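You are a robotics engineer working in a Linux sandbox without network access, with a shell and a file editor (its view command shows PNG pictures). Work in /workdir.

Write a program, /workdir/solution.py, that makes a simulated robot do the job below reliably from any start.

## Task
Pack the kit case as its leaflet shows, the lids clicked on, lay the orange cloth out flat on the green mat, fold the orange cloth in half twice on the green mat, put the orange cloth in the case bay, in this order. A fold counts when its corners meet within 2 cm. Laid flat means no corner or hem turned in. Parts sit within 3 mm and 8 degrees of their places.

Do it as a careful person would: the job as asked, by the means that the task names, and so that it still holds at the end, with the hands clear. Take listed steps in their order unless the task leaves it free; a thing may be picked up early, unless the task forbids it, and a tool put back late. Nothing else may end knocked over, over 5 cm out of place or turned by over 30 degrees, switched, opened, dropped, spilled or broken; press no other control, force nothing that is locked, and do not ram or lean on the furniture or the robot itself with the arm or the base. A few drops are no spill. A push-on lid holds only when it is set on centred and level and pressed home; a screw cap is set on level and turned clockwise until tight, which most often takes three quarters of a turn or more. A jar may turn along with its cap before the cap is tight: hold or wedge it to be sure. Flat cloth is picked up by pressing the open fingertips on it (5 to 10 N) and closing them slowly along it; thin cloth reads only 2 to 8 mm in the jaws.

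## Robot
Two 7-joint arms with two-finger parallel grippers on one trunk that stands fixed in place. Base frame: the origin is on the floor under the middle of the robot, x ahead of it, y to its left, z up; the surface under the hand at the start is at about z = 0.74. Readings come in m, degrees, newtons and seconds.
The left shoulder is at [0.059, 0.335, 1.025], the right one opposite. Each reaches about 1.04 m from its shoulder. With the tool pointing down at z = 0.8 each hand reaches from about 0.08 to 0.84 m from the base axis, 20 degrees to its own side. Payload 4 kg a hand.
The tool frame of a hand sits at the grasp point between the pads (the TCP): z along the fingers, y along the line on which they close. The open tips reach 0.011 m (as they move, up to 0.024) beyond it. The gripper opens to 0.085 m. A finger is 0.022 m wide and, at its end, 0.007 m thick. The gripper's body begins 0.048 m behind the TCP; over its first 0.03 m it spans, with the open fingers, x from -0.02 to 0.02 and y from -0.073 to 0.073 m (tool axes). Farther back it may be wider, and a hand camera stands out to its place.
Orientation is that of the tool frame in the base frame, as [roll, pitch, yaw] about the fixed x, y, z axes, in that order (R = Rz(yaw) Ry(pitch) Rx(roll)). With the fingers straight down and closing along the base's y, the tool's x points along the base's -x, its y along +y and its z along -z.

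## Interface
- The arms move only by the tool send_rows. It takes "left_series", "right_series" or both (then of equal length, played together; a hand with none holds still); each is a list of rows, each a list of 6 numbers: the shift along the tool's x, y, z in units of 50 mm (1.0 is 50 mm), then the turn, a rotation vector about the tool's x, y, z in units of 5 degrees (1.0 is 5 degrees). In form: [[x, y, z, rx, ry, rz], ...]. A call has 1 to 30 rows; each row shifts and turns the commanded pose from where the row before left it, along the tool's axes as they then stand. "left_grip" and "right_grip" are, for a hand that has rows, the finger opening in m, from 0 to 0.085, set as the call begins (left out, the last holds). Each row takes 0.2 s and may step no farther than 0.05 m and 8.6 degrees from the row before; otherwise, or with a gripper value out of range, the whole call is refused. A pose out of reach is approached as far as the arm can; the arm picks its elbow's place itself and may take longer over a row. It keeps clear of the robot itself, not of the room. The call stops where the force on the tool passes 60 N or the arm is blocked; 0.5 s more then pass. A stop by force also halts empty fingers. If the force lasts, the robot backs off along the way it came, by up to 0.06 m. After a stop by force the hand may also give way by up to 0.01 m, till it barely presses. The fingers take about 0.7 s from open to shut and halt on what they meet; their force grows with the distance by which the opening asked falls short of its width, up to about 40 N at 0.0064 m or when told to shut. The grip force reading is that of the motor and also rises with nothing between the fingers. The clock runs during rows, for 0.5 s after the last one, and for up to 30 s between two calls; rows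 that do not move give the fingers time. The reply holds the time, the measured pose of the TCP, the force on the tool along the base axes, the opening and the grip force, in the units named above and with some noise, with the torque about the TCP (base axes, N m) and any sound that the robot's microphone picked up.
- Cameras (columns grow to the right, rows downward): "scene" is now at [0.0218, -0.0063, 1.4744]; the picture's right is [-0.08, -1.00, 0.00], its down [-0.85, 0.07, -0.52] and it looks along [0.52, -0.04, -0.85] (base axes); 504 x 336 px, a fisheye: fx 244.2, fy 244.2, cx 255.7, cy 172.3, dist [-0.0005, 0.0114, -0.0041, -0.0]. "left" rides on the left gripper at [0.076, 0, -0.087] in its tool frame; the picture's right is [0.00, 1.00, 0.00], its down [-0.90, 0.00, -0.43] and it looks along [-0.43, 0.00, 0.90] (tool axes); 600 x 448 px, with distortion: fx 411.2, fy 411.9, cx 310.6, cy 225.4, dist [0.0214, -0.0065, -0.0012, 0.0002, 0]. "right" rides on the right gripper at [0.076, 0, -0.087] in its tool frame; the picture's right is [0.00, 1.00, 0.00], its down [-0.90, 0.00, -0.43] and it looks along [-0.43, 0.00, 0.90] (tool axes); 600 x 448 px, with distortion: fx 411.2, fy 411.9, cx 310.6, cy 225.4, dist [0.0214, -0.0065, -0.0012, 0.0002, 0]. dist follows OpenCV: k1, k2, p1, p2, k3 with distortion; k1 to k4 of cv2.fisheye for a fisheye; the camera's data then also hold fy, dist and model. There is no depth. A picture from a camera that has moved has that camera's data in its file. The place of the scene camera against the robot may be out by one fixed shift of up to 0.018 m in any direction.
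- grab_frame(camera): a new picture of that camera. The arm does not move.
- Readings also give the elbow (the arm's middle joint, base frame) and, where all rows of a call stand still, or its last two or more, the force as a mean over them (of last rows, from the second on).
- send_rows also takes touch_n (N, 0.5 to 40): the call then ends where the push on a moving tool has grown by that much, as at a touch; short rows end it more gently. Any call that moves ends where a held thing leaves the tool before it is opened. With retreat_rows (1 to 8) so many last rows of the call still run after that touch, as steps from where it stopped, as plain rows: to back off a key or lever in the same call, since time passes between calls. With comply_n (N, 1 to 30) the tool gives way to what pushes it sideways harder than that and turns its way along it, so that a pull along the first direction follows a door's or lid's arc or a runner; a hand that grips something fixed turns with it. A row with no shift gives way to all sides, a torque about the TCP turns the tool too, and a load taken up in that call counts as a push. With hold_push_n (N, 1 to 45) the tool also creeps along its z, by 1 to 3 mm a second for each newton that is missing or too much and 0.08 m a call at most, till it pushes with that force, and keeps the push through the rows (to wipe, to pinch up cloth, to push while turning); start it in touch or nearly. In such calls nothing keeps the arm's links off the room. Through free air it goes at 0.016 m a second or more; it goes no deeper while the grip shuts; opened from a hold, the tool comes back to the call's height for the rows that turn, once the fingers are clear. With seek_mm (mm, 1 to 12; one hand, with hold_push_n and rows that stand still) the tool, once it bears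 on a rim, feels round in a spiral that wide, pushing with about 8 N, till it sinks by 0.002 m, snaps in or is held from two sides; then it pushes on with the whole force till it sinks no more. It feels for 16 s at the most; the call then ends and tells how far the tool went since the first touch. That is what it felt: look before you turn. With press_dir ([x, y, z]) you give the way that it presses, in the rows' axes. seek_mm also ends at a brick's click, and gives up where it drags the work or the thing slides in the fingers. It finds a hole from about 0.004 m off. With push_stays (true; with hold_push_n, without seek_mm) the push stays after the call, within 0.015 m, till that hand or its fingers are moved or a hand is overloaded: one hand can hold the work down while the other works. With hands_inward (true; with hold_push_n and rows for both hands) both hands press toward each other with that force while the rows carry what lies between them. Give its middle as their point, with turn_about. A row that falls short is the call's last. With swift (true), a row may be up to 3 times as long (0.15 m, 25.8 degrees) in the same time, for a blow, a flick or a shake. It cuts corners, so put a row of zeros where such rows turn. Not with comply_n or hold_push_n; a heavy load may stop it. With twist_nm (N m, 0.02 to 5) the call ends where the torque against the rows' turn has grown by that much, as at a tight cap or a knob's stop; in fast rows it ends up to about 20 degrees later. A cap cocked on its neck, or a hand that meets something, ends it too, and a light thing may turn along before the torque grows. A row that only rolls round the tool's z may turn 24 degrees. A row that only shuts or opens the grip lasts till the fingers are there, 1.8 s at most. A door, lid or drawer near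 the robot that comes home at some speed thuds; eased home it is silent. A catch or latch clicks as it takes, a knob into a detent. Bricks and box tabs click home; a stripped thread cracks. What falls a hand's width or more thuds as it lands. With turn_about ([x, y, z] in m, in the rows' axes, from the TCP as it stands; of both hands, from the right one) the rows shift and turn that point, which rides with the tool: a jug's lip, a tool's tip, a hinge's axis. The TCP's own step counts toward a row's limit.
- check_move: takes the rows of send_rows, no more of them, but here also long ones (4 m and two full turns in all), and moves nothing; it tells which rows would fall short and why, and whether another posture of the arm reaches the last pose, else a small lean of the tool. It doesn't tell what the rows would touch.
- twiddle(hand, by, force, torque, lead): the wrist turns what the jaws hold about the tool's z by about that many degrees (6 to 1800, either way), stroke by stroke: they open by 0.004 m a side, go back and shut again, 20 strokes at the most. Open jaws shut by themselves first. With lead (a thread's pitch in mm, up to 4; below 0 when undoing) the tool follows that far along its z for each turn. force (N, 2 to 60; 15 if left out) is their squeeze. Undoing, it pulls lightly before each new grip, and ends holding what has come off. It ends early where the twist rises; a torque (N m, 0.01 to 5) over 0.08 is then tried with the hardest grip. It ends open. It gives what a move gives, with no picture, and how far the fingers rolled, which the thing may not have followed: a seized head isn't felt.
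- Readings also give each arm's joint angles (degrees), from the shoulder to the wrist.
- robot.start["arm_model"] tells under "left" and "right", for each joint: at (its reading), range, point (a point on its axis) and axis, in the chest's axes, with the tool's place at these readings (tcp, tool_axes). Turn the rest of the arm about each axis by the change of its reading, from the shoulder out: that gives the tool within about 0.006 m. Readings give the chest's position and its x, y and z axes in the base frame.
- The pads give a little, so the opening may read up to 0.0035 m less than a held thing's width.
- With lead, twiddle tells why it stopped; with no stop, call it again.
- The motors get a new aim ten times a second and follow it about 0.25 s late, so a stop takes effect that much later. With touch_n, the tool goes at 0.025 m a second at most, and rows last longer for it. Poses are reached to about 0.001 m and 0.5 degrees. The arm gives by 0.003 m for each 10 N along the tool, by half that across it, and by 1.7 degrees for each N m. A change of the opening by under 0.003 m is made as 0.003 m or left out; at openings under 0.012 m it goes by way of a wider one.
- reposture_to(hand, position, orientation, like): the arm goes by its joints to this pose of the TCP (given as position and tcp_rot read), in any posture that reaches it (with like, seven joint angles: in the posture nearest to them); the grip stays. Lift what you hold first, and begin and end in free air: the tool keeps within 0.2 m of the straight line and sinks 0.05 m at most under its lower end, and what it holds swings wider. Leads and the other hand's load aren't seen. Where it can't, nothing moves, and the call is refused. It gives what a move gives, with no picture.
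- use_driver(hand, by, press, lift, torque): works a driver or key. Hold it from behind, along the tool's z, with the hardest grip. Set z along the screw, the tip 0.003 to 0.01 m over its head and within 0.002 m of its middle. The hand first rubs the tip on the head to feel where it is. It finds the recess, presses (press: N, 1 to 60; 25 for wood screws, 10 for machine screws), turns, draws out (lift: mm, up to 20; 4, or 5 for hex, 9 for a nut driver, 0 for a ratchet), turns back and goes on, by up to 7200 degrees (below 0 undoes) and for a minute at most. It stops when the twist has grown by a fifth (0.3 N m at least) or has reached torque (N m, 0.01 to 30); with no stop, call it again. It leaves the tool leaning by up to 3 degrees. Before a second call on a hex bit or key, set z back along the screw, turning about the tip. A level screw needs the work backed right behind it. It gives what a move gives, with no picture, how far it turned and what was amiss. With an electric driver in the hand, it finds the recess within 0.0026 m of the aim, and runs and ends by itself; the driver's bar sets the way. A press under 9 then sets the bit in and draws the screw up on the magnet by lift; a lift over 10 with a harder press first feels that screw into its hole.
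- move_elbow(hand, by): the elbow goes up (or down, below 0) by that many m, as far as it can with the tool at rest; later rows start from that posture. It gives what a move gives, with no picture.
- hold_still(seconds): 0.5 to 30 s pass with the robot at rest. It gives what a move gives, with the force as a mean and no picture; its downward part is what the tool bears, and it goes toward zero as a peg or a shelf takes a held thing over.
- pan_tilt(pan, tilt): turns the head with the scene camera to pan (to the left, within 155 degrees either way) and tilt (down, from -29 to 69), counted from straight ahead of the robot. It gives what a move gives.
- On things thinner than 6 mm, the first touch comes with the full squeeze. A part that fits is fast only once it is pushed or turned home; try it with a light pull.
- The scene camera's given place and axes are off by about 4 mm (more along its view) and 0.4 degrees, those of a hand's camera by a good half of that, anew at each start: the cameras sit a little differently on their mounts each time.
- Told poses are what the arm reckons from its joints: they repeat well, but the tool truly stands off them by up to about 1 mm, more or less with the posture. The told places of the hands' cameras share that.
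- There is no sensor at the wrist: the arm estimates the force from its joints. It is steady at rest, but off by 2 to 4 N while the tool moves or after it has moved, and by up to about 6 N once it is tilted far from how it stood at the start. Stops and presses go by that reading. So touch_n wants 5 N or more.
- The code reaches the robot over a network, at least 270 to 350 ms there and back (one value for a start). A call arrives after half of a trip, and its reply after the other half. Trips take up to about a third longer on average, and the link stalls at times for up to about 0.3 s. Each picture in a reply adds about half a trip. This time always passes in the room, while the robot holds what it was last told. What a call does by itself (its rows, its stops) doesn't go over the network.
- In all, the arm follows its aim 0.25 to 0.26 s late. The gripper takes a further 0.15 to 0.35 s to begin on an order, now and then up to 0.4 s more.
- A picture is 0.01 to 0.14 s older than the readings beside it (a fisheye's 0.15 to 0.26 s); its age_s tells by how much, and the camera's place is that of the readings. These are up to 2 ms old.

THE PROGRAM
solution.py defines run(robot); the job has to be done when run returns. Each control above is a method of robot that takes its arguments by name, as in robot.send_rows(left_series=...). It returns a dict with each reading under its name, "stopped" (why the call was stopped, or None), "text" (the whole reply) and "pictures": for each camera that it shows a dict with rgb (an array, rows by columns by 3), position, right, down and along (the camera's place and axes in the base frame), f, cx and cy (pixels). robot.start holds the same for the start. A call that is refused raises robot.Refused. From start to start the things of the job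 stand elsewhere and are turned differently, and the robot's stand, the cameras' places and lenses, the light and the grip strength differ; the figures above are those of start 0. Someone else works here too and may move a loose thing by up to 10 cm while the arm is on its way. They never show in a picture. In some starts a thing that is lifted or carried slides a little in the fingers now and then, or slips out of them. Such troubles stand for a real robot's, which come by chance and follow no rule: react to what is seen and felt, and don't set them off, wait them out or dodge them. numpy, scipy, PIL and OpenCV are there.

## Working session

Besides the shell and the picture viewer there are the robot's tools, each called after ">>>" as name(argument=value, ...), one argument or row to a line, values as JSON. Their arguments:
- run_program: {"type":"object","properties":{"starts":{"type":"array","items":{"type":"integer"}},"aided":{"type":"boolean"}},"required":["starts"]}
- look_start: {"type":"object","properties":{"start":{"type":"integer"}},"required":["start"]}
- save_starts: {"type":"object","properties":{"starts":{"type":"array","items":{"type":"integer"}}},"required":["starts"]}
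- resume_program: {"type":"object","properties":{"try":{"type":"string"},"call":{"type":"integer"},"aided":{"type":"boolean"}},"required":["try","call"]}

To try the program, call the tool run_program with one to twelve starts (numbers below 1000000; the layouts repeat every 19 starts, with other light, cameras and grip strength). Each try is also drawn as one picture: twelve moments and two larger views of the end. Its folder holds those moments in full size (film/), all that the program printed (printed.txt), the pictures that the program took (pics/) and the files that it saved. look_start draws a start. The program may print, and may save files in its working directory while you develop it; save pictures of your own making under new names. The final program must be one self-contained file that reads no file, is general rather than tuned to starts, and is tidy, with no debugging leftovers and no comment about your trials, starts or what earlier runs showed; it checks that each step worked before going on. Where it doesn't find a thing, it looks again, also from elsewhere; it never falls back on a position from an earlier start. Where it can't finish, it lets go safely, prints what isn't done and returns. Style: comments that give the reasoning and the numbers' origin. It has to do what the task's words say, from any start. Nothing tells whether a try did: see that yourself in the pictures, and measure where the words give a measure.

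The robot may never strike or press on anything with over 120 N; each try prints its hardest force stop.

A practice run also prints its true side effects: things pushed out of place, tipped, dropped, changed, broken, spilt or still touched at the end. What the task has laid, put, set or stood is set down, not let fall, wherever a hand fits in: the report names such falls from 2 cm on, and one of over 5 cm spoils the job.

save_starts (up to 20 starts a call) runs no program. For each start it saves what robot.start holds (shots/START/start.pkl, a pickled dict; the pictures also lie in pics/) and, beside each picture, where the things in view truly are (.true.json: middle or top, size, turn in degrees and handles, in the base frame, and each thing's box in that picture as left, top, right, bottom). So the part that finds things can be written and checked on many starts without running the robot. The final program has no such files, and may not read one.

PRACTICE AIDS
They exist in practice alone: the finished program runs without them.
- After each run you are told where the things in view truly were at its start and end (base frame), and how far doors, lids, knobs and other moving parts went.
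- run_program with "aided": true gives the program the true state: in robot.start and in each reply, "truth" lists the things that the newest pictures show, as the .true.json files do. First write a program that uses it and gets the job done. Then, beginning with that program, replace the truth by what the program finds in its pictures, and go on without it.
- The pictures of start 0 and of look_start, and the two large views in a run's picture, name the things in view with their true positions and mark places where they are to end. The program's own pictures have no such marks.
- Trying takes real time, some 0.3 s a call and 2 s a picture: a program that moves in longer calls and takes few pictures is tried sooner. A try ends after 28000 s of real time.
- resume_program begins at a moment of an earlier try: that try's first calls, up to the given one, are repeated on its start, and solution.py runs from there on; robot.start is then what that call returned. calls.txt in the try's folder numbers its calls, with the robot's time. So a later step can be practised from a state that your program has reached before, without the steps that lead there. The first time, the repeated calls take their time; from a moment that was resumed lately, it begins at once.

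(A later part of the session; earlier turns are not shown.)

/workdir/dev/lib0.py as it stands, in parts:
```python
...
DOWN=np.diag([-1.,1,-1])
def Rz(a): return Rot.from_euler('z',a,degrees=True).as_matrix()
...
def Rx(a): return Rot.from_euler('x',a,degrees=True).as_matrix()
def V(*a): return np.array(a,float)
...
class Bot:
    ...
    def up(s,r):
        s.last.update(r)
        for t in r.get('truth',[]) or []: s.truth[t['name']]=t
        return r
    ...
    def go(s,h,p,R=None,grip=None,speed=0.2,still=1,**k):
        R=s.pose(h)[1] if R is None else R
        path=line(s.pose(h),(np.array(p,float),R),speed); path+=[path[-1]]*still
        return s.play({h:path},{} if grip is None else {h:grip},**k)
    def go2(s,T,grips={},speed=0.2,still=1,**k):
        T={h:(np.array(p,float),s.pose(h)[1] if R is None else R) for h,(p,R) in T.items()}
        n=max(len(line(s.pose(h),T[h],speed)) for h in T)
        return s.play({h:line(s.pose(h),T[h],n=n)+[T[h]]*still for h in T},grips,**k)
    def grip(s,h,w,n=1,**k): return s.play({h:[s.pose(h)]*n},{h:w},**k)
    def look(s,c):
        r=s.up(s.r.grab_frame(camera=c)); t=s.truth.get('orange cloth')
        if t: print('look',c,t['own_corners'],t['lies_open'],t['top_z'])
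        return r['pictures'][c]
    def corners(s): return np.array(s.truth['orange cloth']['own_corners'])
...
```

>>> run_program(
  starts=[0,2,9,4],
  aided=true,
)

```text
start 0: the program ran to its end; ended at 32 s after 25 calls; force stops 0; side effects: none; picture: runs/003_start0/film.png
truly, at the start (base frame, m): red parts pot middle [0.435, 0.073, 0.761], turned -96.0 degrees; yellow parts pot middle [0.439, 0.249, 0.761], turned -89.0 degrees; blue parts pot middle [0.419, 0.152, 0.761], turned -117.0 degrees; dark pusher middle [0.341, 0.055, 0.768], turned -179.0 degrees; red pot lid middle [0.346, 0.214, 0.748], turned 1.0 degrees; yellow pot lid middle [0.42, -0.093, 0.748], turned -145.0 degrees; blue pot lid middle [0.358, 0.3, 0.748], turned 106.0 degrees; orange cloth middle [0.657, -0.2, 0.758], its own corners [[0.542, -0.182, 0.741], [0.614, -0.3, 0.741], [0.774, -0.268, 0.741], [0.694, -0.141, 0.741]], 33% lying open; green mat top [0.535, -0.215, 0.74], turned -90.0 degrees; case bay top [0.621, 0.15, 0.746], turned -90.0 degrees; kit case middle [0.595, 0.15, 0.755], turned -90.0 degrees; black lock pack middle [0.495, 0.42, 0.748], turned -86.0 degrees; red lock pack middle [0.605, 0.42, 0.748], turned -93.0 degrees; blue lock pack middle [0.715, 0.42, 0.748], turned -88.0 degrees; brown mailer right inner wall middle [0.555, 0.521, 0.741], turned to 0.0 degrees (shut 90.0, open 0.0); brown mailer right wall top middle [0.555, 0.555, 0.741], turned to 0.0 degrees (shut 90.0, open 0.0)
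truly, at the end (base frame, m): red parts pot middle [0.435, 0.073, 0.761], turned -96.0 degrees; yellow parts pot middle [0.439, 0.249, 0.761], turned -89.0 degrees; blue parts pot middle [0.419, 0.152, 0.761], turned -117.0 degrees; dark pusher middle [0.341, 0.055, 0.768], turned -179.0 degrees; red pot lid middle [0.346, 0.214, 0.748], turned 1.0 degrees; yellow pot lid middle [0.42, -0.093, 0.748], turned -145.0 degrees; blue pot lid middle [0.358, 0.3, 0.748], turned 106.0 degrees; orange cloth middle [0.657, -0.2, 0.758], its own corners [[0.542, -0.182, 0.741], [0.614, -0.3, 0.741], [0.774, -0.268, 0.741], [0.694, -0.141, 0.741]], 33% lying open; green mat top [0.535, -0.215, 0.74], turned -90.0 degrees; case bay top [0.621, 0.15, 0.746], turned -90.0 degrees; black lock pack middle [0.495, 0.42, 0.748], turned -86.0 degrees; kit case middle [0.595, 0.15, 0.755], turned -90.0 degrees; red lock pack middle [0.605, 0.42, 0.748], turned -93.0 degrees; brown mailer right inner wall middle [0.555, 0.521, 0.741], turned to 0.0 degrees (shut 90.0, open 0.0); brown mailer right front ear middle [0.468, 0.6, 0.741], turned to -0.0 degrees (shut 90.0, open 0.0); blue lock pack middle [0.715, 0.42, 0.748], turned -88.0 degrees
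truly, parts that move: brown mailer right inner wall turns from 90 (shut) to 0 (open) degrees: 0 at the start, 0 to 0 on the way, 0 at the end; brown mailer right wall top turns from 90 (shut) to 0 (open) degrees: 0 at the start, 0 to 0 on the way, 0 at the end; brown mailer right front ear turns from 90 (shut) to 0 (open) degrees: -0 at the start, -0 to -0 on the way, -0 at the end
, 0.1, -112.5] F [-0.4, -1.1, 0.8] w 0.02 0.0 None t 11.1 12 ['left_mean force: [-0.33, 1.35, 1.35]', 'right_mean force: [-0.73, 0.05, 0.33]']
look right [[0.542, -0.182, 0.741], [0.614, -0.3, 0.741], [0.774, -0.268, 0.741], [0.694, -0.141, 0.741]] 0.33 0.799
 r [0.5492, -0.1813, 0.8377] [180.0, 0.1, -112.5] F [-2.2, 0.2, 0.8] w 0.0 30.2 None t 13.7 16 ['left_mean force: [-0.3, 1.34, 1.34]', 'right_mean force: [-0.94, -0.02, 0.6]']
look right [[0.542, -0.182, 0.741], [0.614, -0.3, 0.741], [0.774, -0.268, 0.741], [0.694, -0.141, 0.741]] 0.33 0.799
 r [0.5512, -0.1831, 0.8428] [-179.5, 0.0, -112.9] F [-0.9, 0.1, 0.4] w 0.0 30.8 None t 15.1 19 ['right hand out of reach, approached as far as the arm can: row 1 (row 1: joint 7 at its end (1 is at the shoulder); short by 0.009 m and 1.0 degrees)']
look right [[0.542, -0.182, 0.741], [0.614, -0.3, 0.741], [0.774, -0.268, 0.741], [0.694, -0.141, 0.741]] 0.33 0.799
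look left [[0.542, -0.182, 0.741], [0.614, -0.3, 0.741], [0.774, -0.268, 0.741], [0.694, -0.141, 0.741]] 0.33 0.799
 r [0.5212, -0.1963, 1.0074] [-179.7, 0.0, -112.9] F [-0.2, 1.7, 0.4] w 0.0 30.7 None t 18.1 24 ['right hand out of reach, approached as far as the arm can: row 6 (row 6: joint 6, 7 at its end (1 is at the shoulder); short by 0.01 m and 0.0 degrees)']
look left [[0.542, -0.182, 0.741], [0.614, -0.3, 0.741], [0.774, -0.268, 0.741], [0.694, -0.141, 0.741]] 0.33 0.799
look scene [[0.542, -0.182, 0.741], [0.614, -0.3, 0.741], [0.774, -0.268, 0.741], [0.694, -0.141, 0.741]] 0.33 0.799
look left [[0.542, -0.182, 0.741], [0.614, -0.3, 0.741], [0.774, -0.268, 0.741], [0.694, -0.141, 0.741]] 0.33 0.799
 r [0.5225, -0.1967, 1.0093] [-179.4, 0.1, -113.2] F [-1.1, 0.8, -0.4] w 0.0 31.0 None t 23.2 34 ['right hand out of reach, approached as far as the arm can: row 1 (row 1: joint 6, 7 at its end (1 is at the shoulder); short by 0.025 m and 0.0 degrees)']
 r [0.3339, -0.2142, 0.7805] [-179.4, 0.1, -113.1] F [0.1, -1.3, 0.4] w 0.0 30.9 None t 26.2 37 
look scene [[0.542, -0.182, 0.741], [0.614, -0.3, 0.741], [0.774, -0.268, 0.741], [0.694, -0.141, 0.741]] 0.33 0.799
 r [0.3342, -0.2142, 0.7806] [-179.5, 0.1, -113.2] F [0.4, -1.4, 0.4] w 0.04 0.1 None t 28.8 41 ['left_mean force: [-1.97, 0.52, 1.63]', 'right_mean force: [0.09, -1.28, 0.37]']
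 r [0.4344, -0.2152, 1.0497] [179.8, 0.4, -179.9] F [-0.1, -0.7, -0.2] w 0.0853 0.0 None t 31.6 45 
look right [[0.542, -0.182, 0.741], [0.614, -0.3, 0.741], [0.774, -0.268, 0.741], [0.694, -0.141, 0.741]] 0.33 0.799

start 2: the program ran to its end; ended at 32 s after 25 calls; force stops 0; side effects: none; picture: runs/003_start2/film.png
truly, at the start (base frame, m): red parts pot middle [0.444, 0.209, 0.761], turned -134.0 degrees; yellow parts pot middle [0.456, 0.368, 0.761], turned -91.0 degrees; blue parts pot middle [0.384, 0.01, 0.761], turned 107.0 degrees; dark pusher middle [0.403, 0.077, 0.768], turned 118.0 degrees; red pot lid middle [0.472, 0.296, 0.748], turned -23.0 degrees; yellow pot lid middle [0.366, 0.248, 0.748], turned 4.0 degrees; blue pot lid middle [0.388, 0.324, 0.748], turned -151.0 degrees; orange cloth middle [0.619, -0.134, 0.761], its own corners [[0.522, -0.13, 0.741], [0.595, -0.234, 0.742], [0.745, -0.178, 0.741], [0.64, -0.03, 0.741]], 31% lying open; green mat top [0.585, -0.115, 0.74], turned -90.0 degrees; case bay top [0.671, 0.25, 0.746], turned -90.0 degrees; kit case middle [0.645, 0.25, 0.755], turned -90.0 degrees; black lock pack middle [0.545, 0.52, 0.748], turned -86.0 degrees; red lock pack middle [0.655, 0.52, 0.748], turned -93.0 degrees
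truly, at the end (base frame, m): red parts pot middle [0.444, 0.209, 0.761], turned -134.0 degrees; yellow parts pot middle [0.456, 0.368, 0.761], turned -91.0 degrees; blue parts pot middle [0.384, 0.01, 0.761], turned 107.0 degrees; dark pusher middle [0.403, 0.077, 0.768], turned 118.0 degrees; red pot lid middle [0.472, 0.296, 0.748], turned -23.0 degrees; yellow pot lid middle [0.366, 0.248, 0.748], turned 4.0 degrees; blue pot lid middle [0.388, 0.324, 0.748], turned -151.0 degrees; orange cloth middle [0.619, -0.134, 0.761], its own corners [[0.522, -0.13, 0.741], [0.595, -0.234, 0.742], [0.745, -0.178, 0.741], [0.64, -0.03, 0.741]], 31% lying open; green mat top [0.585, -0.115, 0.74], turned -90.0 degrees; case bay top [0.671, 0.25, 0.746], turned -90.0 degrees; kit case middle [0.645, 0.25, 0.755], turned -90.0 degrees; red lock pack middle [0.655, 0.52, 0.748], turned -93.0 degrees
truly, parts that move: brown mailer right inner wall turns from 90 (shut) to 0 (open) degrees: 0 at the start, 0 to 0 on the way, 0 at the end
.5] F [1.6, -1.7, 1.2] w 0.0399 0.0 None t 9.7 12 ['left_mean force: [0.12, -0.23, 1.0]', 'right_mean force: [1.8, -1.59, 1.04]']
 r [0.5334, -0.1281, 0.8465] [-179.8, -0.1, -106.5] F [1.6, -2.1, 1.0] w 0.0201 0.0 None t 11.7 14 ['left_mean force: [0.12, -0.24, 0.99]', 'right_mean force: [1.7, -1.95, 1.02]']
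look right [[0.522, -0.13, 0.741], [0.595, -0.234, 0.742], [0.745, -0.178, 0.741], [0.64, -0.03, 0.741]] 0.31 0.801
 r [0.5331, -0.1276, 0.8345] [-179.9, 0.0, -106.5] F [1.1, -2.1, 0.3] w 0.0 30.2 None t 14.4 18 ['left_mean force: [0.13, -0.26, 1.03]', 'right_mean force: [1.48, -1.66, 0.47]']
look right [[0.522, -0.13, 0.741], [0.595, -0.234, 0.742], [0.745, -0.178, 0.741], [0.64, -0.03, 0.741]] 0.31 0.801
 r [0.5355, -0.1306, 0.85] [-179.3, 0.0, -106.9] F [1.1, -2.4, -2.0] w 0.0 30.3 None t 16.2 21 
look right [[0.522, -0.13, 0.741], [0.595, -0.234, 0.742], [0.745, -0.178, 0.741], [0.64, -0.03, 0.741]] 0.31 0.801
look left [[0.522, -0.13, 0.741], [0.595, -0.234, 0.742], [0.745, -0.178, 0.741], [0.64, -0.03, 0.741]] 0.31 0.801
 r [0.5355, -0.1309, 0.8498] [-179.4, 0.0, -107.0] F [1.1, -2.2, -2.0] w 0.0 30.4 None t 18.2 26 ['right hand out of reach, approached as far as the arm can: row 1 (row 1: joint 7 at its end (1 is at the shoulder); short by 0.029 m and 0.0 degrees)']
look left [[0.522, -0.13, 0.741], [0.595, -0.234, 0.742], [0.745, -0.178, 0.741], [0.64, -0.03, 0.741]] 0.31 0.801
look scene [[0.522, -0.13, 0.741], [0.595, -0.234, 0.742], [0.745, -0.178, 0.741], [0.64, -0.03, 0.741]] 0.31 0.801
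look left [[0.522, -0.13, 0.741], [0.595, -0.234, 0.742], [0.745, -0.178, 0.741], [0.64, -0.03, 0.741]] 0.31 0.801
 r [0.5365, -0.1311, 0.852] [-179.4, 0.0, -107.0] F [0.6, -2.2, -2.6] w 0.0 31.0 None t 23.4 34 ['right hand out of reach, approached as far as the arm can: row 1 (row 1: joint 7 at its end (1 is at the shoulder); short by 0.027 m and 0.0 degrees)']
 r [0.3842, -0.1139, 0.7809] [-179.3, 0.0, -107.0] F [1.6, -1.9, 0.5] w 0.0 30.3 None t 25.6 36 
look scene [[0.522, -0.13, 0.741], [0.595, -0.234, 0.742], [0.745, -0.178, 0.741], [0.64, -0.03, 0.741]] 0.31 0.801
 r [0.3844, -0.114, 0.7809] [-179.4, 0.0, -107.0] F [1.7, -2.0, 0.6] w 0.0399 0.0 None t 28.4 40 ['left_mean force: [0.03, -0.25, 0.8]', 'right_mean force: [1.68, -1.94, 0.57]']
 r [0.4853, -0.116, 1.0496] [180.0, -0.1, 179.9] F [-0.2, -1.8, -0.8] w 0.0851 0.0 None t 31.4 42 
look right [[0.522, -0.13, 0.741], [0.595, -0.234, 0.742], [0.745, -0.178, 0.741], [0.64, -0.03, 0.741]] 0.31 0.801

start 9: the program ran to its end; ended at 35 s after 25 calls; force stops 0; side effects: none; picture: runs/003_start9/film.png
truly, at the start (base frame, m): red parts pot middle [0.413, 0.098, 0.761], turned -98.0 degrees; yellow parts pot middle [0.339, 0.2, 0.761], turned 125.0 degrees; blue parts pot middle [0.572, -0.046, 0.761], turned 42.0 degrees; dark pusher middle [0.468, -0.042, 0.768], turned 107.0 degrees; red pot lid middle [0.342, 0.062, 0.748], turned -172.0 degrees; yellow pot lid middle [0.421, 0.212, 0.748], turned 139.0 degrees; blue pot lid middle [0.415, 0.292, 0.748], turned -113.0 degrees; orange cloth middle [0.64, -0.254, 0.761], its own corners [[0.557, -0.239, 0.741], [0.626, -0.361, 0.742], [0.76, -0.28, 0.741], [0.638, -0.151, 0.742]], 28% lying open; green mat top [0.535,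 -0.215, 0.74], turned -90.0 degrees; case bay top [0.621, 0.15, 0.746], turned -90.0 degrees; kit case middle [0.595, 0.15, 0.755], turned -90.0 degrees; black lock pack middle [0.495, 0.42, 0.748], turned -86.0 degrees; red lock pack middle [0.605, 0.42, 0.748], turned -93.0 degrees; blue lock pack middle [0.715, 0.42, 0.748], turned -88.0 degrees; brown mailer right inner wall middle [0.555, 0.521, 0.741], turned to 0.0 degrees (shut 90.0, open 0.0)
truly, at the end (base frame, m): red parts pot middle [0.413, 0.098, 0.761], turned -98.0 degrees; yellow parts pot middle [0.339, 0.2, 0.761], turned 125.0 degrees; blue parts pot middle [0.572, -0.046, 0.761], turned 42.0 degrees; dark pusher middle [0.468, -0.042, 0.768], turned 107.0 degrees; red pot lid middle [0.342, 0.062, 0.748], turned -172.0 degrees; yellow pot lid middle [0.421, 0.212, 0.748], turned 139.0 degrees; blue pot lid middle [0.415, 0.292, 0.748], turned -113.0 degrees; orange cloth middle [0.64, -0.254, 0.761], its own corners [[0.557, -0.239, 0.741], [0.626, -0.361, 0.742], [0.76, -0.28, 0.741], [0.638, -0.151, 0.742]], 28% lying open; green mat top [0.535, -0.215, 0.74], turned -90.0 degrees; case bay top [0.621, 0.15, 0.746], turned -90.0 degrees; black lock pack middle [0.495, 0.42, 0.748], turned -86.0 degrees; kit case middle [0.595, 0.15, 0.755], turned -90.0 degrees; red lock pack middle [0.605, 0.42, 0.748], turned -93.0 degrees; brown mailer right inner wall middle [0.555, 0.521, 0.741], turned to 0.0 degrees (shut 90.0, open 0.0); blue lock pack middle [0.715, 0.42, 0.748], turned -88.0 degrees; brown mailer right front ear middle [0.468, 0.6, 0.741], turned to -0.0 degrees (shut 90.0, open 0.0)
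truly, parts that move: brown mailer right inner wall turns from 90 (shut) to 0 (open) degrees: 0 at the start, 0 to 0 on the way, 0 at the end; brown mailer right front ear turns from 90 (shut) to 0 (open) degrees: -0 at the start, -0 to -0 on the way, -0 at the end
-0.1, -117.6] F [-0.7, -0.5, 0.0] w 0.0196 0.1 None t 11.7 13 ['left_mean force: [0.04, 1.58, -0.95]', 'right_mean force: [-0.81, -0.48, 0.21]']
look right [[0.557, -0.239, 0.741], [0.626, -0.361, 0.742], [0.76, -0.28, 0.741], [0.638, -0.151, 0.742]] 0.28 0.805
 r [0.5517, -0.2439, 0.8452] [179.9, -0.1, -117.6] F [-1.1, 0.3, 1.1] w 0.0 23.0 None t 14.7 17 ['left_mean force: [0.07, 1.62, -0.93]', 'right_mean force: [-0.8, 0.26, 0.6]']
look right [[0.557, -0.239, 0.741], [0.626, -0.361, 0.742], [0.76, -0.28, 0.741], [0.638, -0.151, 0.742]] 0.28 0.805
 r [0.5525, -0.244, 0.8453] [179.9, -0.1, -117.6] F [-1.3, -0.3, -0.2] w 0.0 22.6 None t 16.4 20 ['right hand out of reach, approached as far as the arm can: row 1 (row 1: joint 6, 7 at its end (1 is at the shoulder); short by 0.009 m and 0.0 degrees)']
look right [[0.557, -0.239, 0.741], [0.626, -0.361, 0.742], [0.76, -0.28, 0.741], [0.638, -0.151, 0.742]] 0.28 0.805
look left [[0.557, -0.239, 0.741], [0.626, -0.361, 0.742], [0.76, -0.28, 0.741], [0.638, -0.151, 0.742]] 0.28 0.805
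 r [0.5146, -0.2278, 1.0469] [180.0, -0.1, -117.6] F [0.0, 0.1, 0.6] w 0.0 23.1 None t 20.0 25 ['right hand out of reach, approached as far as the arm can: row 8 (row 8: joint 6, 7 at its end (1 is at the shoulder); short by 0.03 m and 0.0 degrees)']
look left [[0.557, -0.239, 0.741], [0.626, -0.361, 0.742], [0.76, -0.28, 0.741], [0.638, -0.151, 0.742]] 0.28 0.805
look scene [[0.557, -0.239, 0.741], [0.626, -0.361, 0.742], [0.76, -0.28, 0.741], [0.638, -0.151, 0.742]] 0.28 0.805
look left [[0.557, -0.239, 0.741], [0.626, -0.361, 0.742], [0.76, -0.28, 0.741], [0.638, -0.151, 0.742]] 0.28 0.805
 r [0.5159, -0.2271, 1.0484] [180.0, -0.1, -118.1] F [-0.1, 0.7, 1.3] w 0.0 22.7 None t 25.6 33 ['right hand out of reach, approached as far as the arm can: row 1 (row 1: joint 6, 7 at its end (1 is at the shoulder); short by 0.025 m and 0.0 degrees)']
 r [0.3366, -0.214, 0.7797] [-179.9, 0.3, -118.0] F [0.9, -0.3, 0.3] w 0.0 22.7 None t 28.9 36 
look scene [[0.557, -0.239, 0.741], [0.626, -0.361, 0.742], [0.76, -0.28, 0.741], [0.638, -0.151, 0.742]] 0.28 0.805
 r [0.3363, -0.2141, 0.7798] [-179.9, 0.3, -118.1] F [1.2, -0.2, 0.4] w 0.04 0.0 None t 31.8 41 ['left_mean force: [-1.36, 1.61, -0.36]', 'right_mean force: [1.17, -0.16, 0.4]']
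 r [0.4351, -0.2136, 1.05] [179.9, -0.1, 179.9] F [-1.0, 1.2, -0.2] w 0.0852 0.1 None t 34.5 44 
look right [[0.557, -0.239, 0.741], [0.626, -0.361, 0.742], [0.76, -0.28, 0.741], [0.638, -0.151, 0.742]] 0.28 0.805

start 4: the program ran to its end; ended at 40 s after 25 calls; force stops 0; side effects: none; picture: runs/003_start4/film.png
truly, at the start (base frame, m): red parts pot middle [0.459, 0.19, 0.761], turned -108.0 degrees; yellow parts pot middle [0.466, 0.29, 0.761], turned -105.0 degrees; blue parts pot middle [0.456, -0.017, 0.761], turned -108.0 degrees; dark pusher middle [0.463, 0.077, 0.768], turned -17.0 degrees; red pot lid middle [0.379, 0.254, 0.748], turned -28.0 degrees; yellow pot lid middle [0.386, 0.129, 0.748], turned -156.0 degrees; blue pot lid middle [0.376, 0.057, 0.748], turned 79.0 degrees; orange cloth middle [0.66, -0.119, 0.759], its own corners [[0.573, -0.099, 0.741], [0.646, -0.211, 0.741], [0.643, -0.194, 0.743], [0.71, -0.046, 0.741]], 26% lying open; green mat top [0.585, -0.165, 0.74], turned -90.0 degrees; case bay top [0.671, 0.2, 0.746], turned -90.0 degrees; kit case middle [0.645, 0.2, 0.755], turned -90.0 degrees; black lock pack middle [0.545, 0.47, 0.748], turned -86.0 degrees; clear case lid middle [0.7, -0.522, 0.751], turned -90.0 degrees; red lock pack middle [0.655, 0.47, 0.748], turned -93.0 degrees
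truly, at the end (base frame, m): red parts pot middle [0.459, 0.19, 0.761], turned -108.0 degrees; yellow parts pot middle [0.466, 0.29, 0.761], turned -105.0 degrees; blue parts pot middle [0.456, -0.017, 0.761], turned -108.0 degrees; dark pusher middle [0.463, 0.077, 0.768], turned -17.0 degrees; red pot lid middle [0.379, 0.254, 0.748], turned -28.0 degrees; yellow pot lid middle [0.386, 0.129, 0.748], turned -156.0 degrees; blue pot lid middle [0.376, 0.057, 0.748], turned 79.0 degrees; orange cloth middle [0.653, -0.116, 0.756], its own corners [[0.58, -0.101, 0.741], [0.642, -0.216, 0.741], [0.631, -0.195, 0.742], [0.707, -0.042, 0.748]], 27% lying open; green mat top [0.585, -0.165, 0.74], turned -90.0 degrees; case bay top [0.671, 0.2, 0.746], turned -90.0 degrees; black lock pack middle [0.545, 0.47, 0.748], turned -86.0 degrees; kit case middle [0.645, 0.2, 0.755], turned -90.0 degrees; red lock pack middle [0.655, 0.47, 0.748], turned -93.0 degrees; brown mailer right front ear middle [0.518, 0.65, 0.741], turned to -0.0 degrees (shut 90.0, open 0.0)
truly, parts that move: brown mailer right inner wall turns from 90 (shut) to 0 (open) degrees: 0 at the start, 0 to 0 on the way, 0 at the end; brown mailer right wall top turns from 90 (shut) to 0 (open) degrees: 0 at the start, 0 to 0 on the way, 0 at the end; brown mailer right front ear turns from 90 (shut) to 0 (open) degrees: -0 at the start, -0 to -0 on the way, -0 at the end
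[-1.1, 0.4, -0.6] w 0.0195 0.0 None t 16.0 29 ['left_mean force: [1.11, 1.39, -0.82]', 'right_mean force: [-1.39, 1.68, -1.19]']
look right [[0.577, -0.104, 0.741], [0.648, -0.215, 0.741], [0.636, -0.194, 0.743], [0.708, -0.041, 0.745]] 0.27 0.795
 r [0.5762, -0.1373, 0.767] [179.1, -0.6, -115.7] F [-2.2, 0.9, 7.8] w 0.0 31.3 None t 19.8 42 ['left_mean force: [1.1, 1.39, -0.8]', 'right_mean force: [-2.0, 1.07, 7.2]']
look right [[0.576, -0.103, 0.741], [0.642, -0.216, 0.742], [0.631, -0.195, 0.743], [0.707, -0.042, 0.748]] 0.27 0.795
 r [0.5813, -0.1221, 0.8027] [179.0, -0.7, -116.1] F [-1.0, 0.3, -1.7] w 0.0 30.5 None t 21.9 50 ['right hand out of reach, approached as far as the arm can: row 3 (row 3: joint 7 at its end (1 is at the shoulder); short by 0.011 m and 1.0 degrees)']
look right [[0.58, -0.101, 0.741], [0.642, -0.216, 0.741], [0.631, -0.195, 0.742], [0.707, -0.042, 0.748]] 0.27 0.796
look left [[0.58, -0.101, 0.741], [0.642, -0.216, 0.741], [0.631, -0.195, 0.742], [0.707, -0.042, 0.748]] 0.27 0.796
 r [0.5593, -0.1396, 0.9787] [179.2, -0.7, -116.6] F [-2.6, 1.7, -2.1] w 0.0 30.5 None t 25.2 57 ['right hand out of reach, approached as far as the arm can: row 7 (row 7: joint 6, 7 at its end (1 is at the shoulder); short by 0.019 m and 0.0 degrees)']
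look left [[0.58, -0.101, 0.741], [0.642, -0.216, 0.741], [0.631, -0.195, 0.742], [0.707, -0.042, 0.748]] 0.27 0.796
look scene [[0.58, -0.101, 0.741], [0.642, -0.216, 0.741], [0.631, -0.195, 0.742], [0.707, -0.042, 0.748]] 0.27 0.796
look left [[0.58, -0.101, 0.741], [0.642, -0.216, 0.741], [0.631, -0.195, 0.742], [0.707, -0.042, 0.748]] 0.27 0.796
 r [0.5603, -0.1396, 0.9806] [179.2, -0.7, -117.1] F [-2.2, 3.1, -1.1] w 0.0 30.2 None t 30.7 66 ['right hand out of reach, approached as far as the arm can: row 1 (row 1: joint 6, 7 at its end (1 is at the shoulder); short by 0.025 m and 0.0 degrees)']
 r [0.3861, -0.1657, 0.7804] [179.2, -0.7, -117.1] F [-0.3, 0.4, -0.2] w 0.0 30.1 None t 33.5 68 
look scene [[0.58, -0.101, 0.741], [0.642, -0.216, 0.741], [0.631, -0.195, 0.742], [0.707, -0.042, 0.748]] 0.27 0.796
 r [0.386, -0.1656, 0.7803] [179.2, -0.7, -117.1] F [-0.8, 0.0, -0.3] w 0.0402 0.0 None t 36.2 73 ['left_mean force: [1.03, 1.67, -0.71]', 'right_mean force: [-0.65, 0.18, -0.27]']
 r [0.4841, -0.1648, 1.0504] [-179.9, 0.3, -179.9] F [-0.5, 1.7, -2.1] w 0.085 0.1 None t 38.9 76 
look right [[0.58, -0.101, 0.741], [0.642, -0.216, 0.741], [0.631, -0.195, 0.742], [0.707, -0.042, 0.748]] 0.27 0.796
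```

```bash
cd /workdir; ls -l --time-style=full-iso runs/003_*/printed.txt runs/003_*/solution.py| cut -c30-; head -12 runs/003_start0/printed.txt | cut -c1-330; python3 -c "
import pickle
for s in range(19):
    st=pickle.load(open(f'shots/{s}/start.pkl','rb')); print(s,st['left_joint angles'],st['right_joint angles'],st['left_tcp_rot'],st['right_tcp_rot'],st['chest position'])
" | head -8
```

```text
 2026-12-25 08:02:38.181997063 +0000 runs/003_start0/printed.txt
 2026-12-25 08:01:49.535488878 +0000 runs/003_start0/solution.py
 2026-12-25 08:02:34.685997011 +0000 runs/003_start2/printed.txt
 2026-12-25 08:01:48.448026602 +0000 runs/003_start2/solution.py
 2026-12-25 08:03:08.833997519 +0000 runs/003_start4/printed.txt
 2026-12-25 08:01:48.328460670 +0000 runs/003_start4/solution.py
 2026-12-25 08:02:37.601997054 +0000 runs/003_start9/printed.txt
 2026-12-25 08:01:49.654847020 +0000 runs/003_start9/solution.py
 r [0.5499, -0.1809, 0.8671] [180.0, 0.1, -112.5] F [-0.9, -0.1, 0.5] w 0.04 0.0 None t 4.9 4 ['right hand out of reach, approached as far as the arm can: row 10 (row 10: joint 6, 7 at its end (1 is at the shoulder); short by 0.013 m and 6.0 degrees)']
 l [0.4086, 0.2935, 0.9549] [-176.7, 46.1, 118.6] F [-0.4, 1.3, 1.3] w 0.0853 0.1 None t 4.9 4 ['right hand out of reach, approached as far as the arm can: row 10 (row 10: joint 6, 7 at its end (1 is at the shoulder); short by 0.013 m and 6.0 degrees)']
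look right [[0.542, -0.182, 0.741], [0.614, -0.3, 0.741], [0.774, -0.268, 0.741], [0.694, -0.141, 0.741]] 0.33 0.799
 r [0.5498, -0.1806, 0.8661] [180.0, 0.1, -112.5] F [-1.3, -0.1, 0.5] w 0.04 0.0 None t 6.3 6 ['right hand out of reach, approached as far as the arm can: row 1 (row 1: joint 6, 7 at its end (1 is at the shoulder); short by 0.026 m and 4.0 degrees)']
 r [0.5489, -0.1805, 0.8652] [180.0, 0.1, -112.5] F [-0.6, 0.0, 0.5] w 0.04 0.2 None t 7.3 7 ['right hand out of reach, approached as far as the arm can: row 1 (row 1: joint 6, 7 at its end (1 is at the shoulder); short by 0.003 m and 0.0 degrees)']
look right [[0.542, -0.182, 0.741], [0.614, -0.3, 0.741], [0.774, -0.268, 0.741], [0.694, -0.141, 0.741]] 0.33 0.799
 r [0.5487, -0.1811, 0.8556] [179.9, 0.1, -112.5] F [-1.5, 0.8, 0.5] w 0.04 0.0 None t 9.3 10 ['left_mean force: [-0.33, 1.35, 1.36]', 'right_mean force: [-1.07, 0.52, 0.52]']
 r [0.549, -0.181, 0.8476] [180.0, 0.1, -112.5] F [-0.4, -1.1, 0.8] w 0.02 0.0 None t 11.1 12 ['left_mean force: [-0.33, 1.35, 1.35]', 'right_mean force: [-0.73, 0.05, 0.33]']
look right [[0.542, -0.182, 0.741], [0.614, -0.3, 0.741], [0.774, -0.268, 0.741], [0.694, -0.141, 0.741]] 0.33 0.799
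 r [0.5492, -0.1813, 0.8377] [180.0, 0.1, -112.5] F [-2.2, 0.2, 0.8] w 0.0 30.2 None t 13.7 16 ['left_mean force: [-0.3, 1.34, 1.34]', 'right_mean force: [-0.94, -0.02, 0.6]']
look right [[0.542, -0.182, 0.741], [0.614, -0.3, 0.741], [0.774, -0.268, 0.741], [0.694, -0.141, 0.741]] 0.33 0.799
 r [0.5512, -0.1831, 0.8428] [-179.5, 0.0, -112.9] F [-0.9, 0.1, 0.4] w 0.0 30.8 None t 15.1 19 ['right hand out of reach, approached as far as the arm can: row 1 (row 1: joint 7 at its end (1 is at the shoulder); short by 0.009 m and 1.0 degrees)']
0 [-15.6, 27.2, -44.0, 88.1, 19.4, 72.6, 149.0] [-4.9, 31.5, -41.3, 79.2, 20.8, 76.9, 143.0] [180.0, 0.0, 180.0] [-179.9, 0.1, 179.9] [0.0001, 0.0001, 1.0248]
1 [-36.6, 25.1, -64.7, 86.9, 22.7, 82.3, 151.0] [-16.8, 31.7, -51.0, 87.5, 25.3, 73.0, 142.4] [-179.9, 0.1, 180.0] [180.0, 0.0, 179.9] [0.0002, -0.0001, 1.0246]
2 [-17.9, 23.4, -41.2, 89.6, 15.9, 73.0, 154.3] [5.0, 34.8, -35.3, 73.1, 19.7, 78.0, 140.6] [-180.0, 0.0, 180.0] [179.9, 0.0, 180.0] [-0.0, 0.0001, 1.0247]
3 [-29.2, 38.2, -56.9, 81.5, 32.1, 77.4, 151.0] [7.6, 35.6, -33.2, 72.3, 19.2, 77.4, 140.0] [-180.0, 0.0, 180.0] [-180.0, 0.1, -180.0] [0.0001, 0.0001, 1.0248]
4 [-16.2, 30.9, -56.0, 76.7, 25.3, 85.2, 142.0] [-26.3, 33.8, -62.8, 90.2, 30.8, 74.9, 139.3] [-180.0, 0.1, -179.9] [179.9, 0.1, 180.0] [0.0, 0.0001, 1.0248]
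5 [38.6, 36.6, 69.8, 90.2, -34.8, 77.9, -144.9] [7.9, 20.7, -31.9, 76.8, 10.9, 85.3, 141.0] [179.9, 0.0, -180.0] [180.0, 0.1, 180.0] [0.0, 0.0002, 1.0247]
6 [22.4, 24.3, -17.0, 78.6, 7.0, 78.1, 140.7] [-46.0, 33.2, -85.1, 87.6, 33.5, 89.2, 141.1] [180.0, 0.0, 179.9] [-179.7, 0.4, 179.6] [-0.0, 0.0001, 1.0248]
7 [-8.2, 19.7, -28.9, 79.7, 9.4, 83.0, 159.5] [-29.6, 33.2, -68.2, 86.6, 30.9, 81.2, 139.8] [-180.0, 0.0, 180.0] [-180.0, 0.0, 180.0] [0.0001, 0.0001, 1.0248]
```

View /workdir/runs/003_start4/film.png

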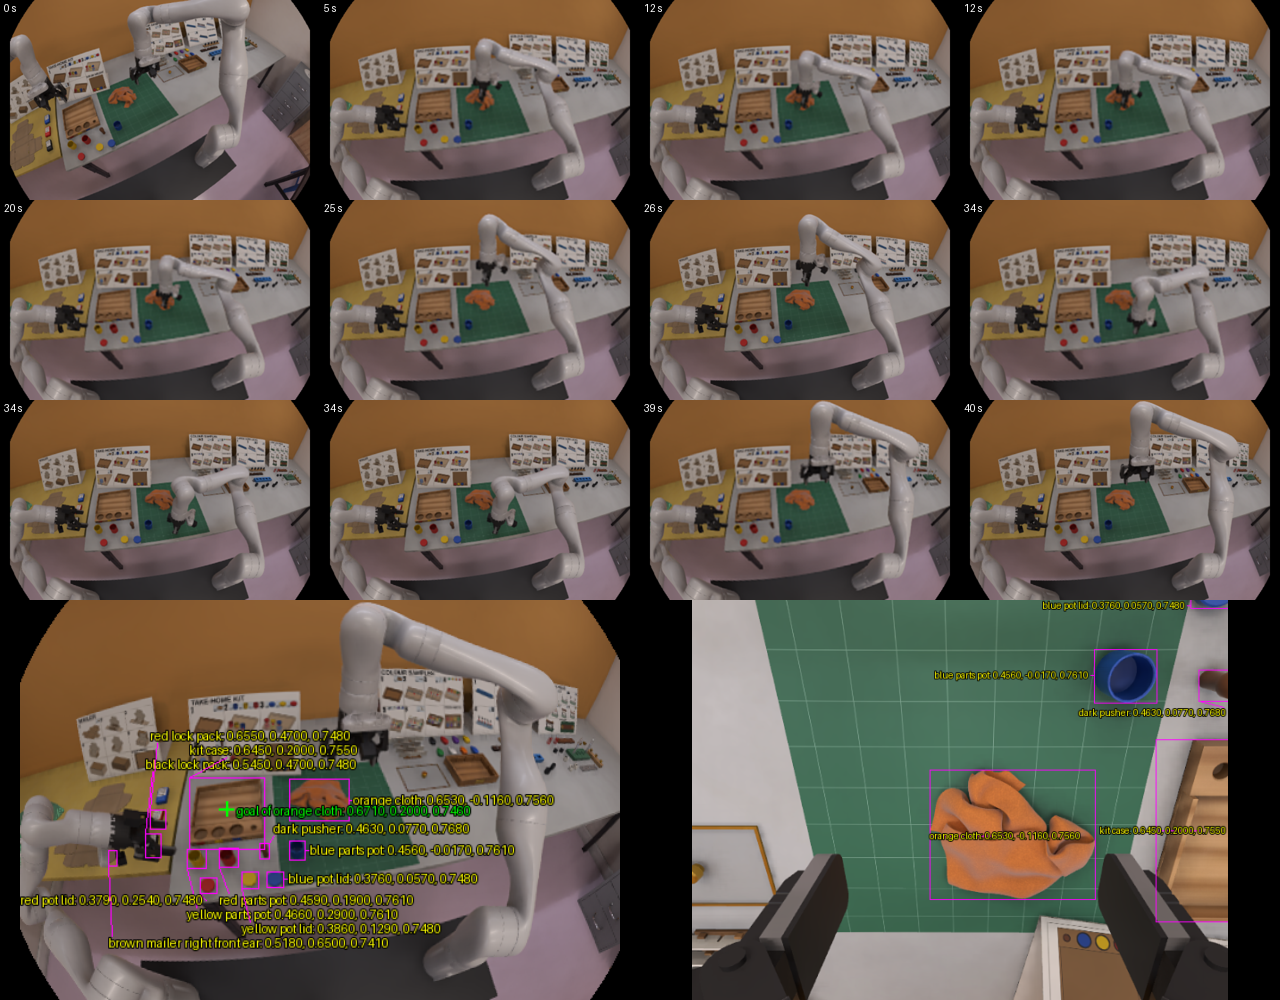

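```bash
cd /workdir/dev && cat > kin.py <<'EOF'
class Arm:
    def __init__(s,start,h):
        m=start['arm_model'][h]; s.q0=np.radians(m['at']); s.lim=np.radians(m['range'])
        o=np.array(start['chest position']); s.pt=np.array(m['point'])+o; s.ax=np.array(m['axis']); s.ax/=np.linalg.norm(s.ax,axis=1)[:,None]
        s.p0=np.array(m['tcp'])+o; s.R0=Rot.from_matrix(np.array(m['tool_axes']).T).as_matrix()
    def fk(s,q):
        R=np.eye(3);t=np.zeros(3);P=[];A=[]
        Rs=Rot.from_rotvec(s.ax*(q-s.q0)[:,None]).as_matrix()
        for i in range(7):
            P.append(R@s.pt[i]+t);A.append(R@s.ax[i])
            t=t+R@(s.pt[i]-Rs[i]@s.pt[i]);R=R@Rs[i]
        p=R@s.p0+t;P=np.array(P);A=np.array(A)
        return p,R@s.R0,np.vstack([np.cross(A,p-P).T,A.T]),P
    def ik(s,p,R,q,rest=None,it=60):
        q=np.array(q,float)
        for k in range(it):
            pp,RR,J,_=s.fk(q); e=np.r_[p-pp,0.3*Rot.from_matrix(R@RR.T).as_rotvec()]; J=J*np.array([1,1,1,.3,.3,.3])[:,None]
            Ji=J.T@np.linalg.inv(J@J.T+1e-4*np.eye(6)); d=Ji@e
            if rest is not None: d+=0.3*(np.eye(7)-Ji@J)@((rest-q)*np.array([1,1,1,1,1,1,0]))
            d*=min(1,0.3/max(abs(d).max(),1e-9)); q=np.clip(q+d,s.lim[:,0]+.03,s.lim[:,1]-.03)
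            if abs(d).max()<1e-3: break
        return q,np.linalg.norm(e)
EOF
cat > x1.py <<'EOF'
def run(robot):
    b=Bot(robot); mat=V(*b.truth['green mat']['top'])
    b.up(robot.pan_tilt(pan=-10,tilt=50))
    C=b.corners(); c=C[0]; mid=V(*b.truth['orange cloth']['centre'])
    d=(mid-c)[:2]; d/=np.linalg.norm(d); ang=np.degrees(np.arctan2(d[1],d[0]))
    yaw=(ang-90)%180-180
    p=c+np.r_[d*0.025,0]
    R=Rz(yaw)@DOWN
    b.go2({'right':([p[0],p[1],0.84],R),'left':([0.45,0.25,0.95],Rx(-40)@Rz(-20)@DOWN)},{'right':0.04})
    b.look('right')
    b.go('right',[p[0],p[1],0.785],R)
    b.go('right',[p[0],p[1],0.75],R,touch_n=6,speed=0.025,still=0)
    b.look('right')
    b.grip('right',0.02,n=3,hold_push_n=7)
    b.look('right')
    b.grip('right',0.0,n=5,hold_push_n=7)
    b.look('right')
    b.go('right',[p[0],p[1],0.85],speed=0.1)
    b.look('right'); b.look('left')
    b.go('right',[mat[0]-0.05,mat[1],1.22],speed=0.15)
    b.look('left'); b.look('scene')
    b.up(robot.hold_still(seconds=2));b.look('left')
    b.go('right',[mat[0]+0.1,mat[1],1.15],speed=0.15)
    b.go('right',[mat[0]-0.2,mat[1],0.78],speed=0.15)
    b.look('scene')
    b.grip('right',0.04,n=4)
    b.go('right',[mat[0]-0.1,mat[1],1.1],DOWN,grip=0.085)
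    b.look('right')
    print('.'*3000)
EOF
sed -i "s/    print('.'\*3000)//" x1.py
cat lib0.py x1.py > ../solution.py
cat > mont.py <<'EOF'
import cv2,numpy as np,sys,glob
def mont(files,cols,scale=1,out='/workdir/v/a.png',crop=None,size=(600,448)):
    ims=[]
    for f in files:
        im=cv2.imread(f) if isinstance(f,str) else f
        if crop and im.shape[:2]==(448,600): im=im[crop[1]:crop[3],crop[0]:crop[2]]
        if im.shape[:2]==(336,504): im=im[20:260,100:420]
        s=size if not crop else (crop[2]-crop[0],crop[3]-crop[1])
        im=cv2.resize(im,(int(s[0]*scale),int(s[1]*scale)),interpolation=cv2.INTER_AREA if scale<1 else cv2.INTER_CUBIC)
        if isinstance(f,str): cv2.putText(im,f.split('_start')[-1].replace('/pics/',' ').replace('.png',''),(3,14),0,.5,(0,255,255),1)
        ims.append(im)
    while len(ims)%cols: ims.append(ims[0]*0)
    cv2.imwrite(out,np.vstack([np.hstack(ims[i:i+cols]) for i in range(0,len(ims),cols)]))
if __name__=='__main__':
    fs=[f for g in sys.argv[3:] for f in sorted(glob.glob(g))]
    mont(fs,int(sys.argv[1]),float(sys.argv[2])); print(len(fs))
EOF
```

```text
(no output)
```

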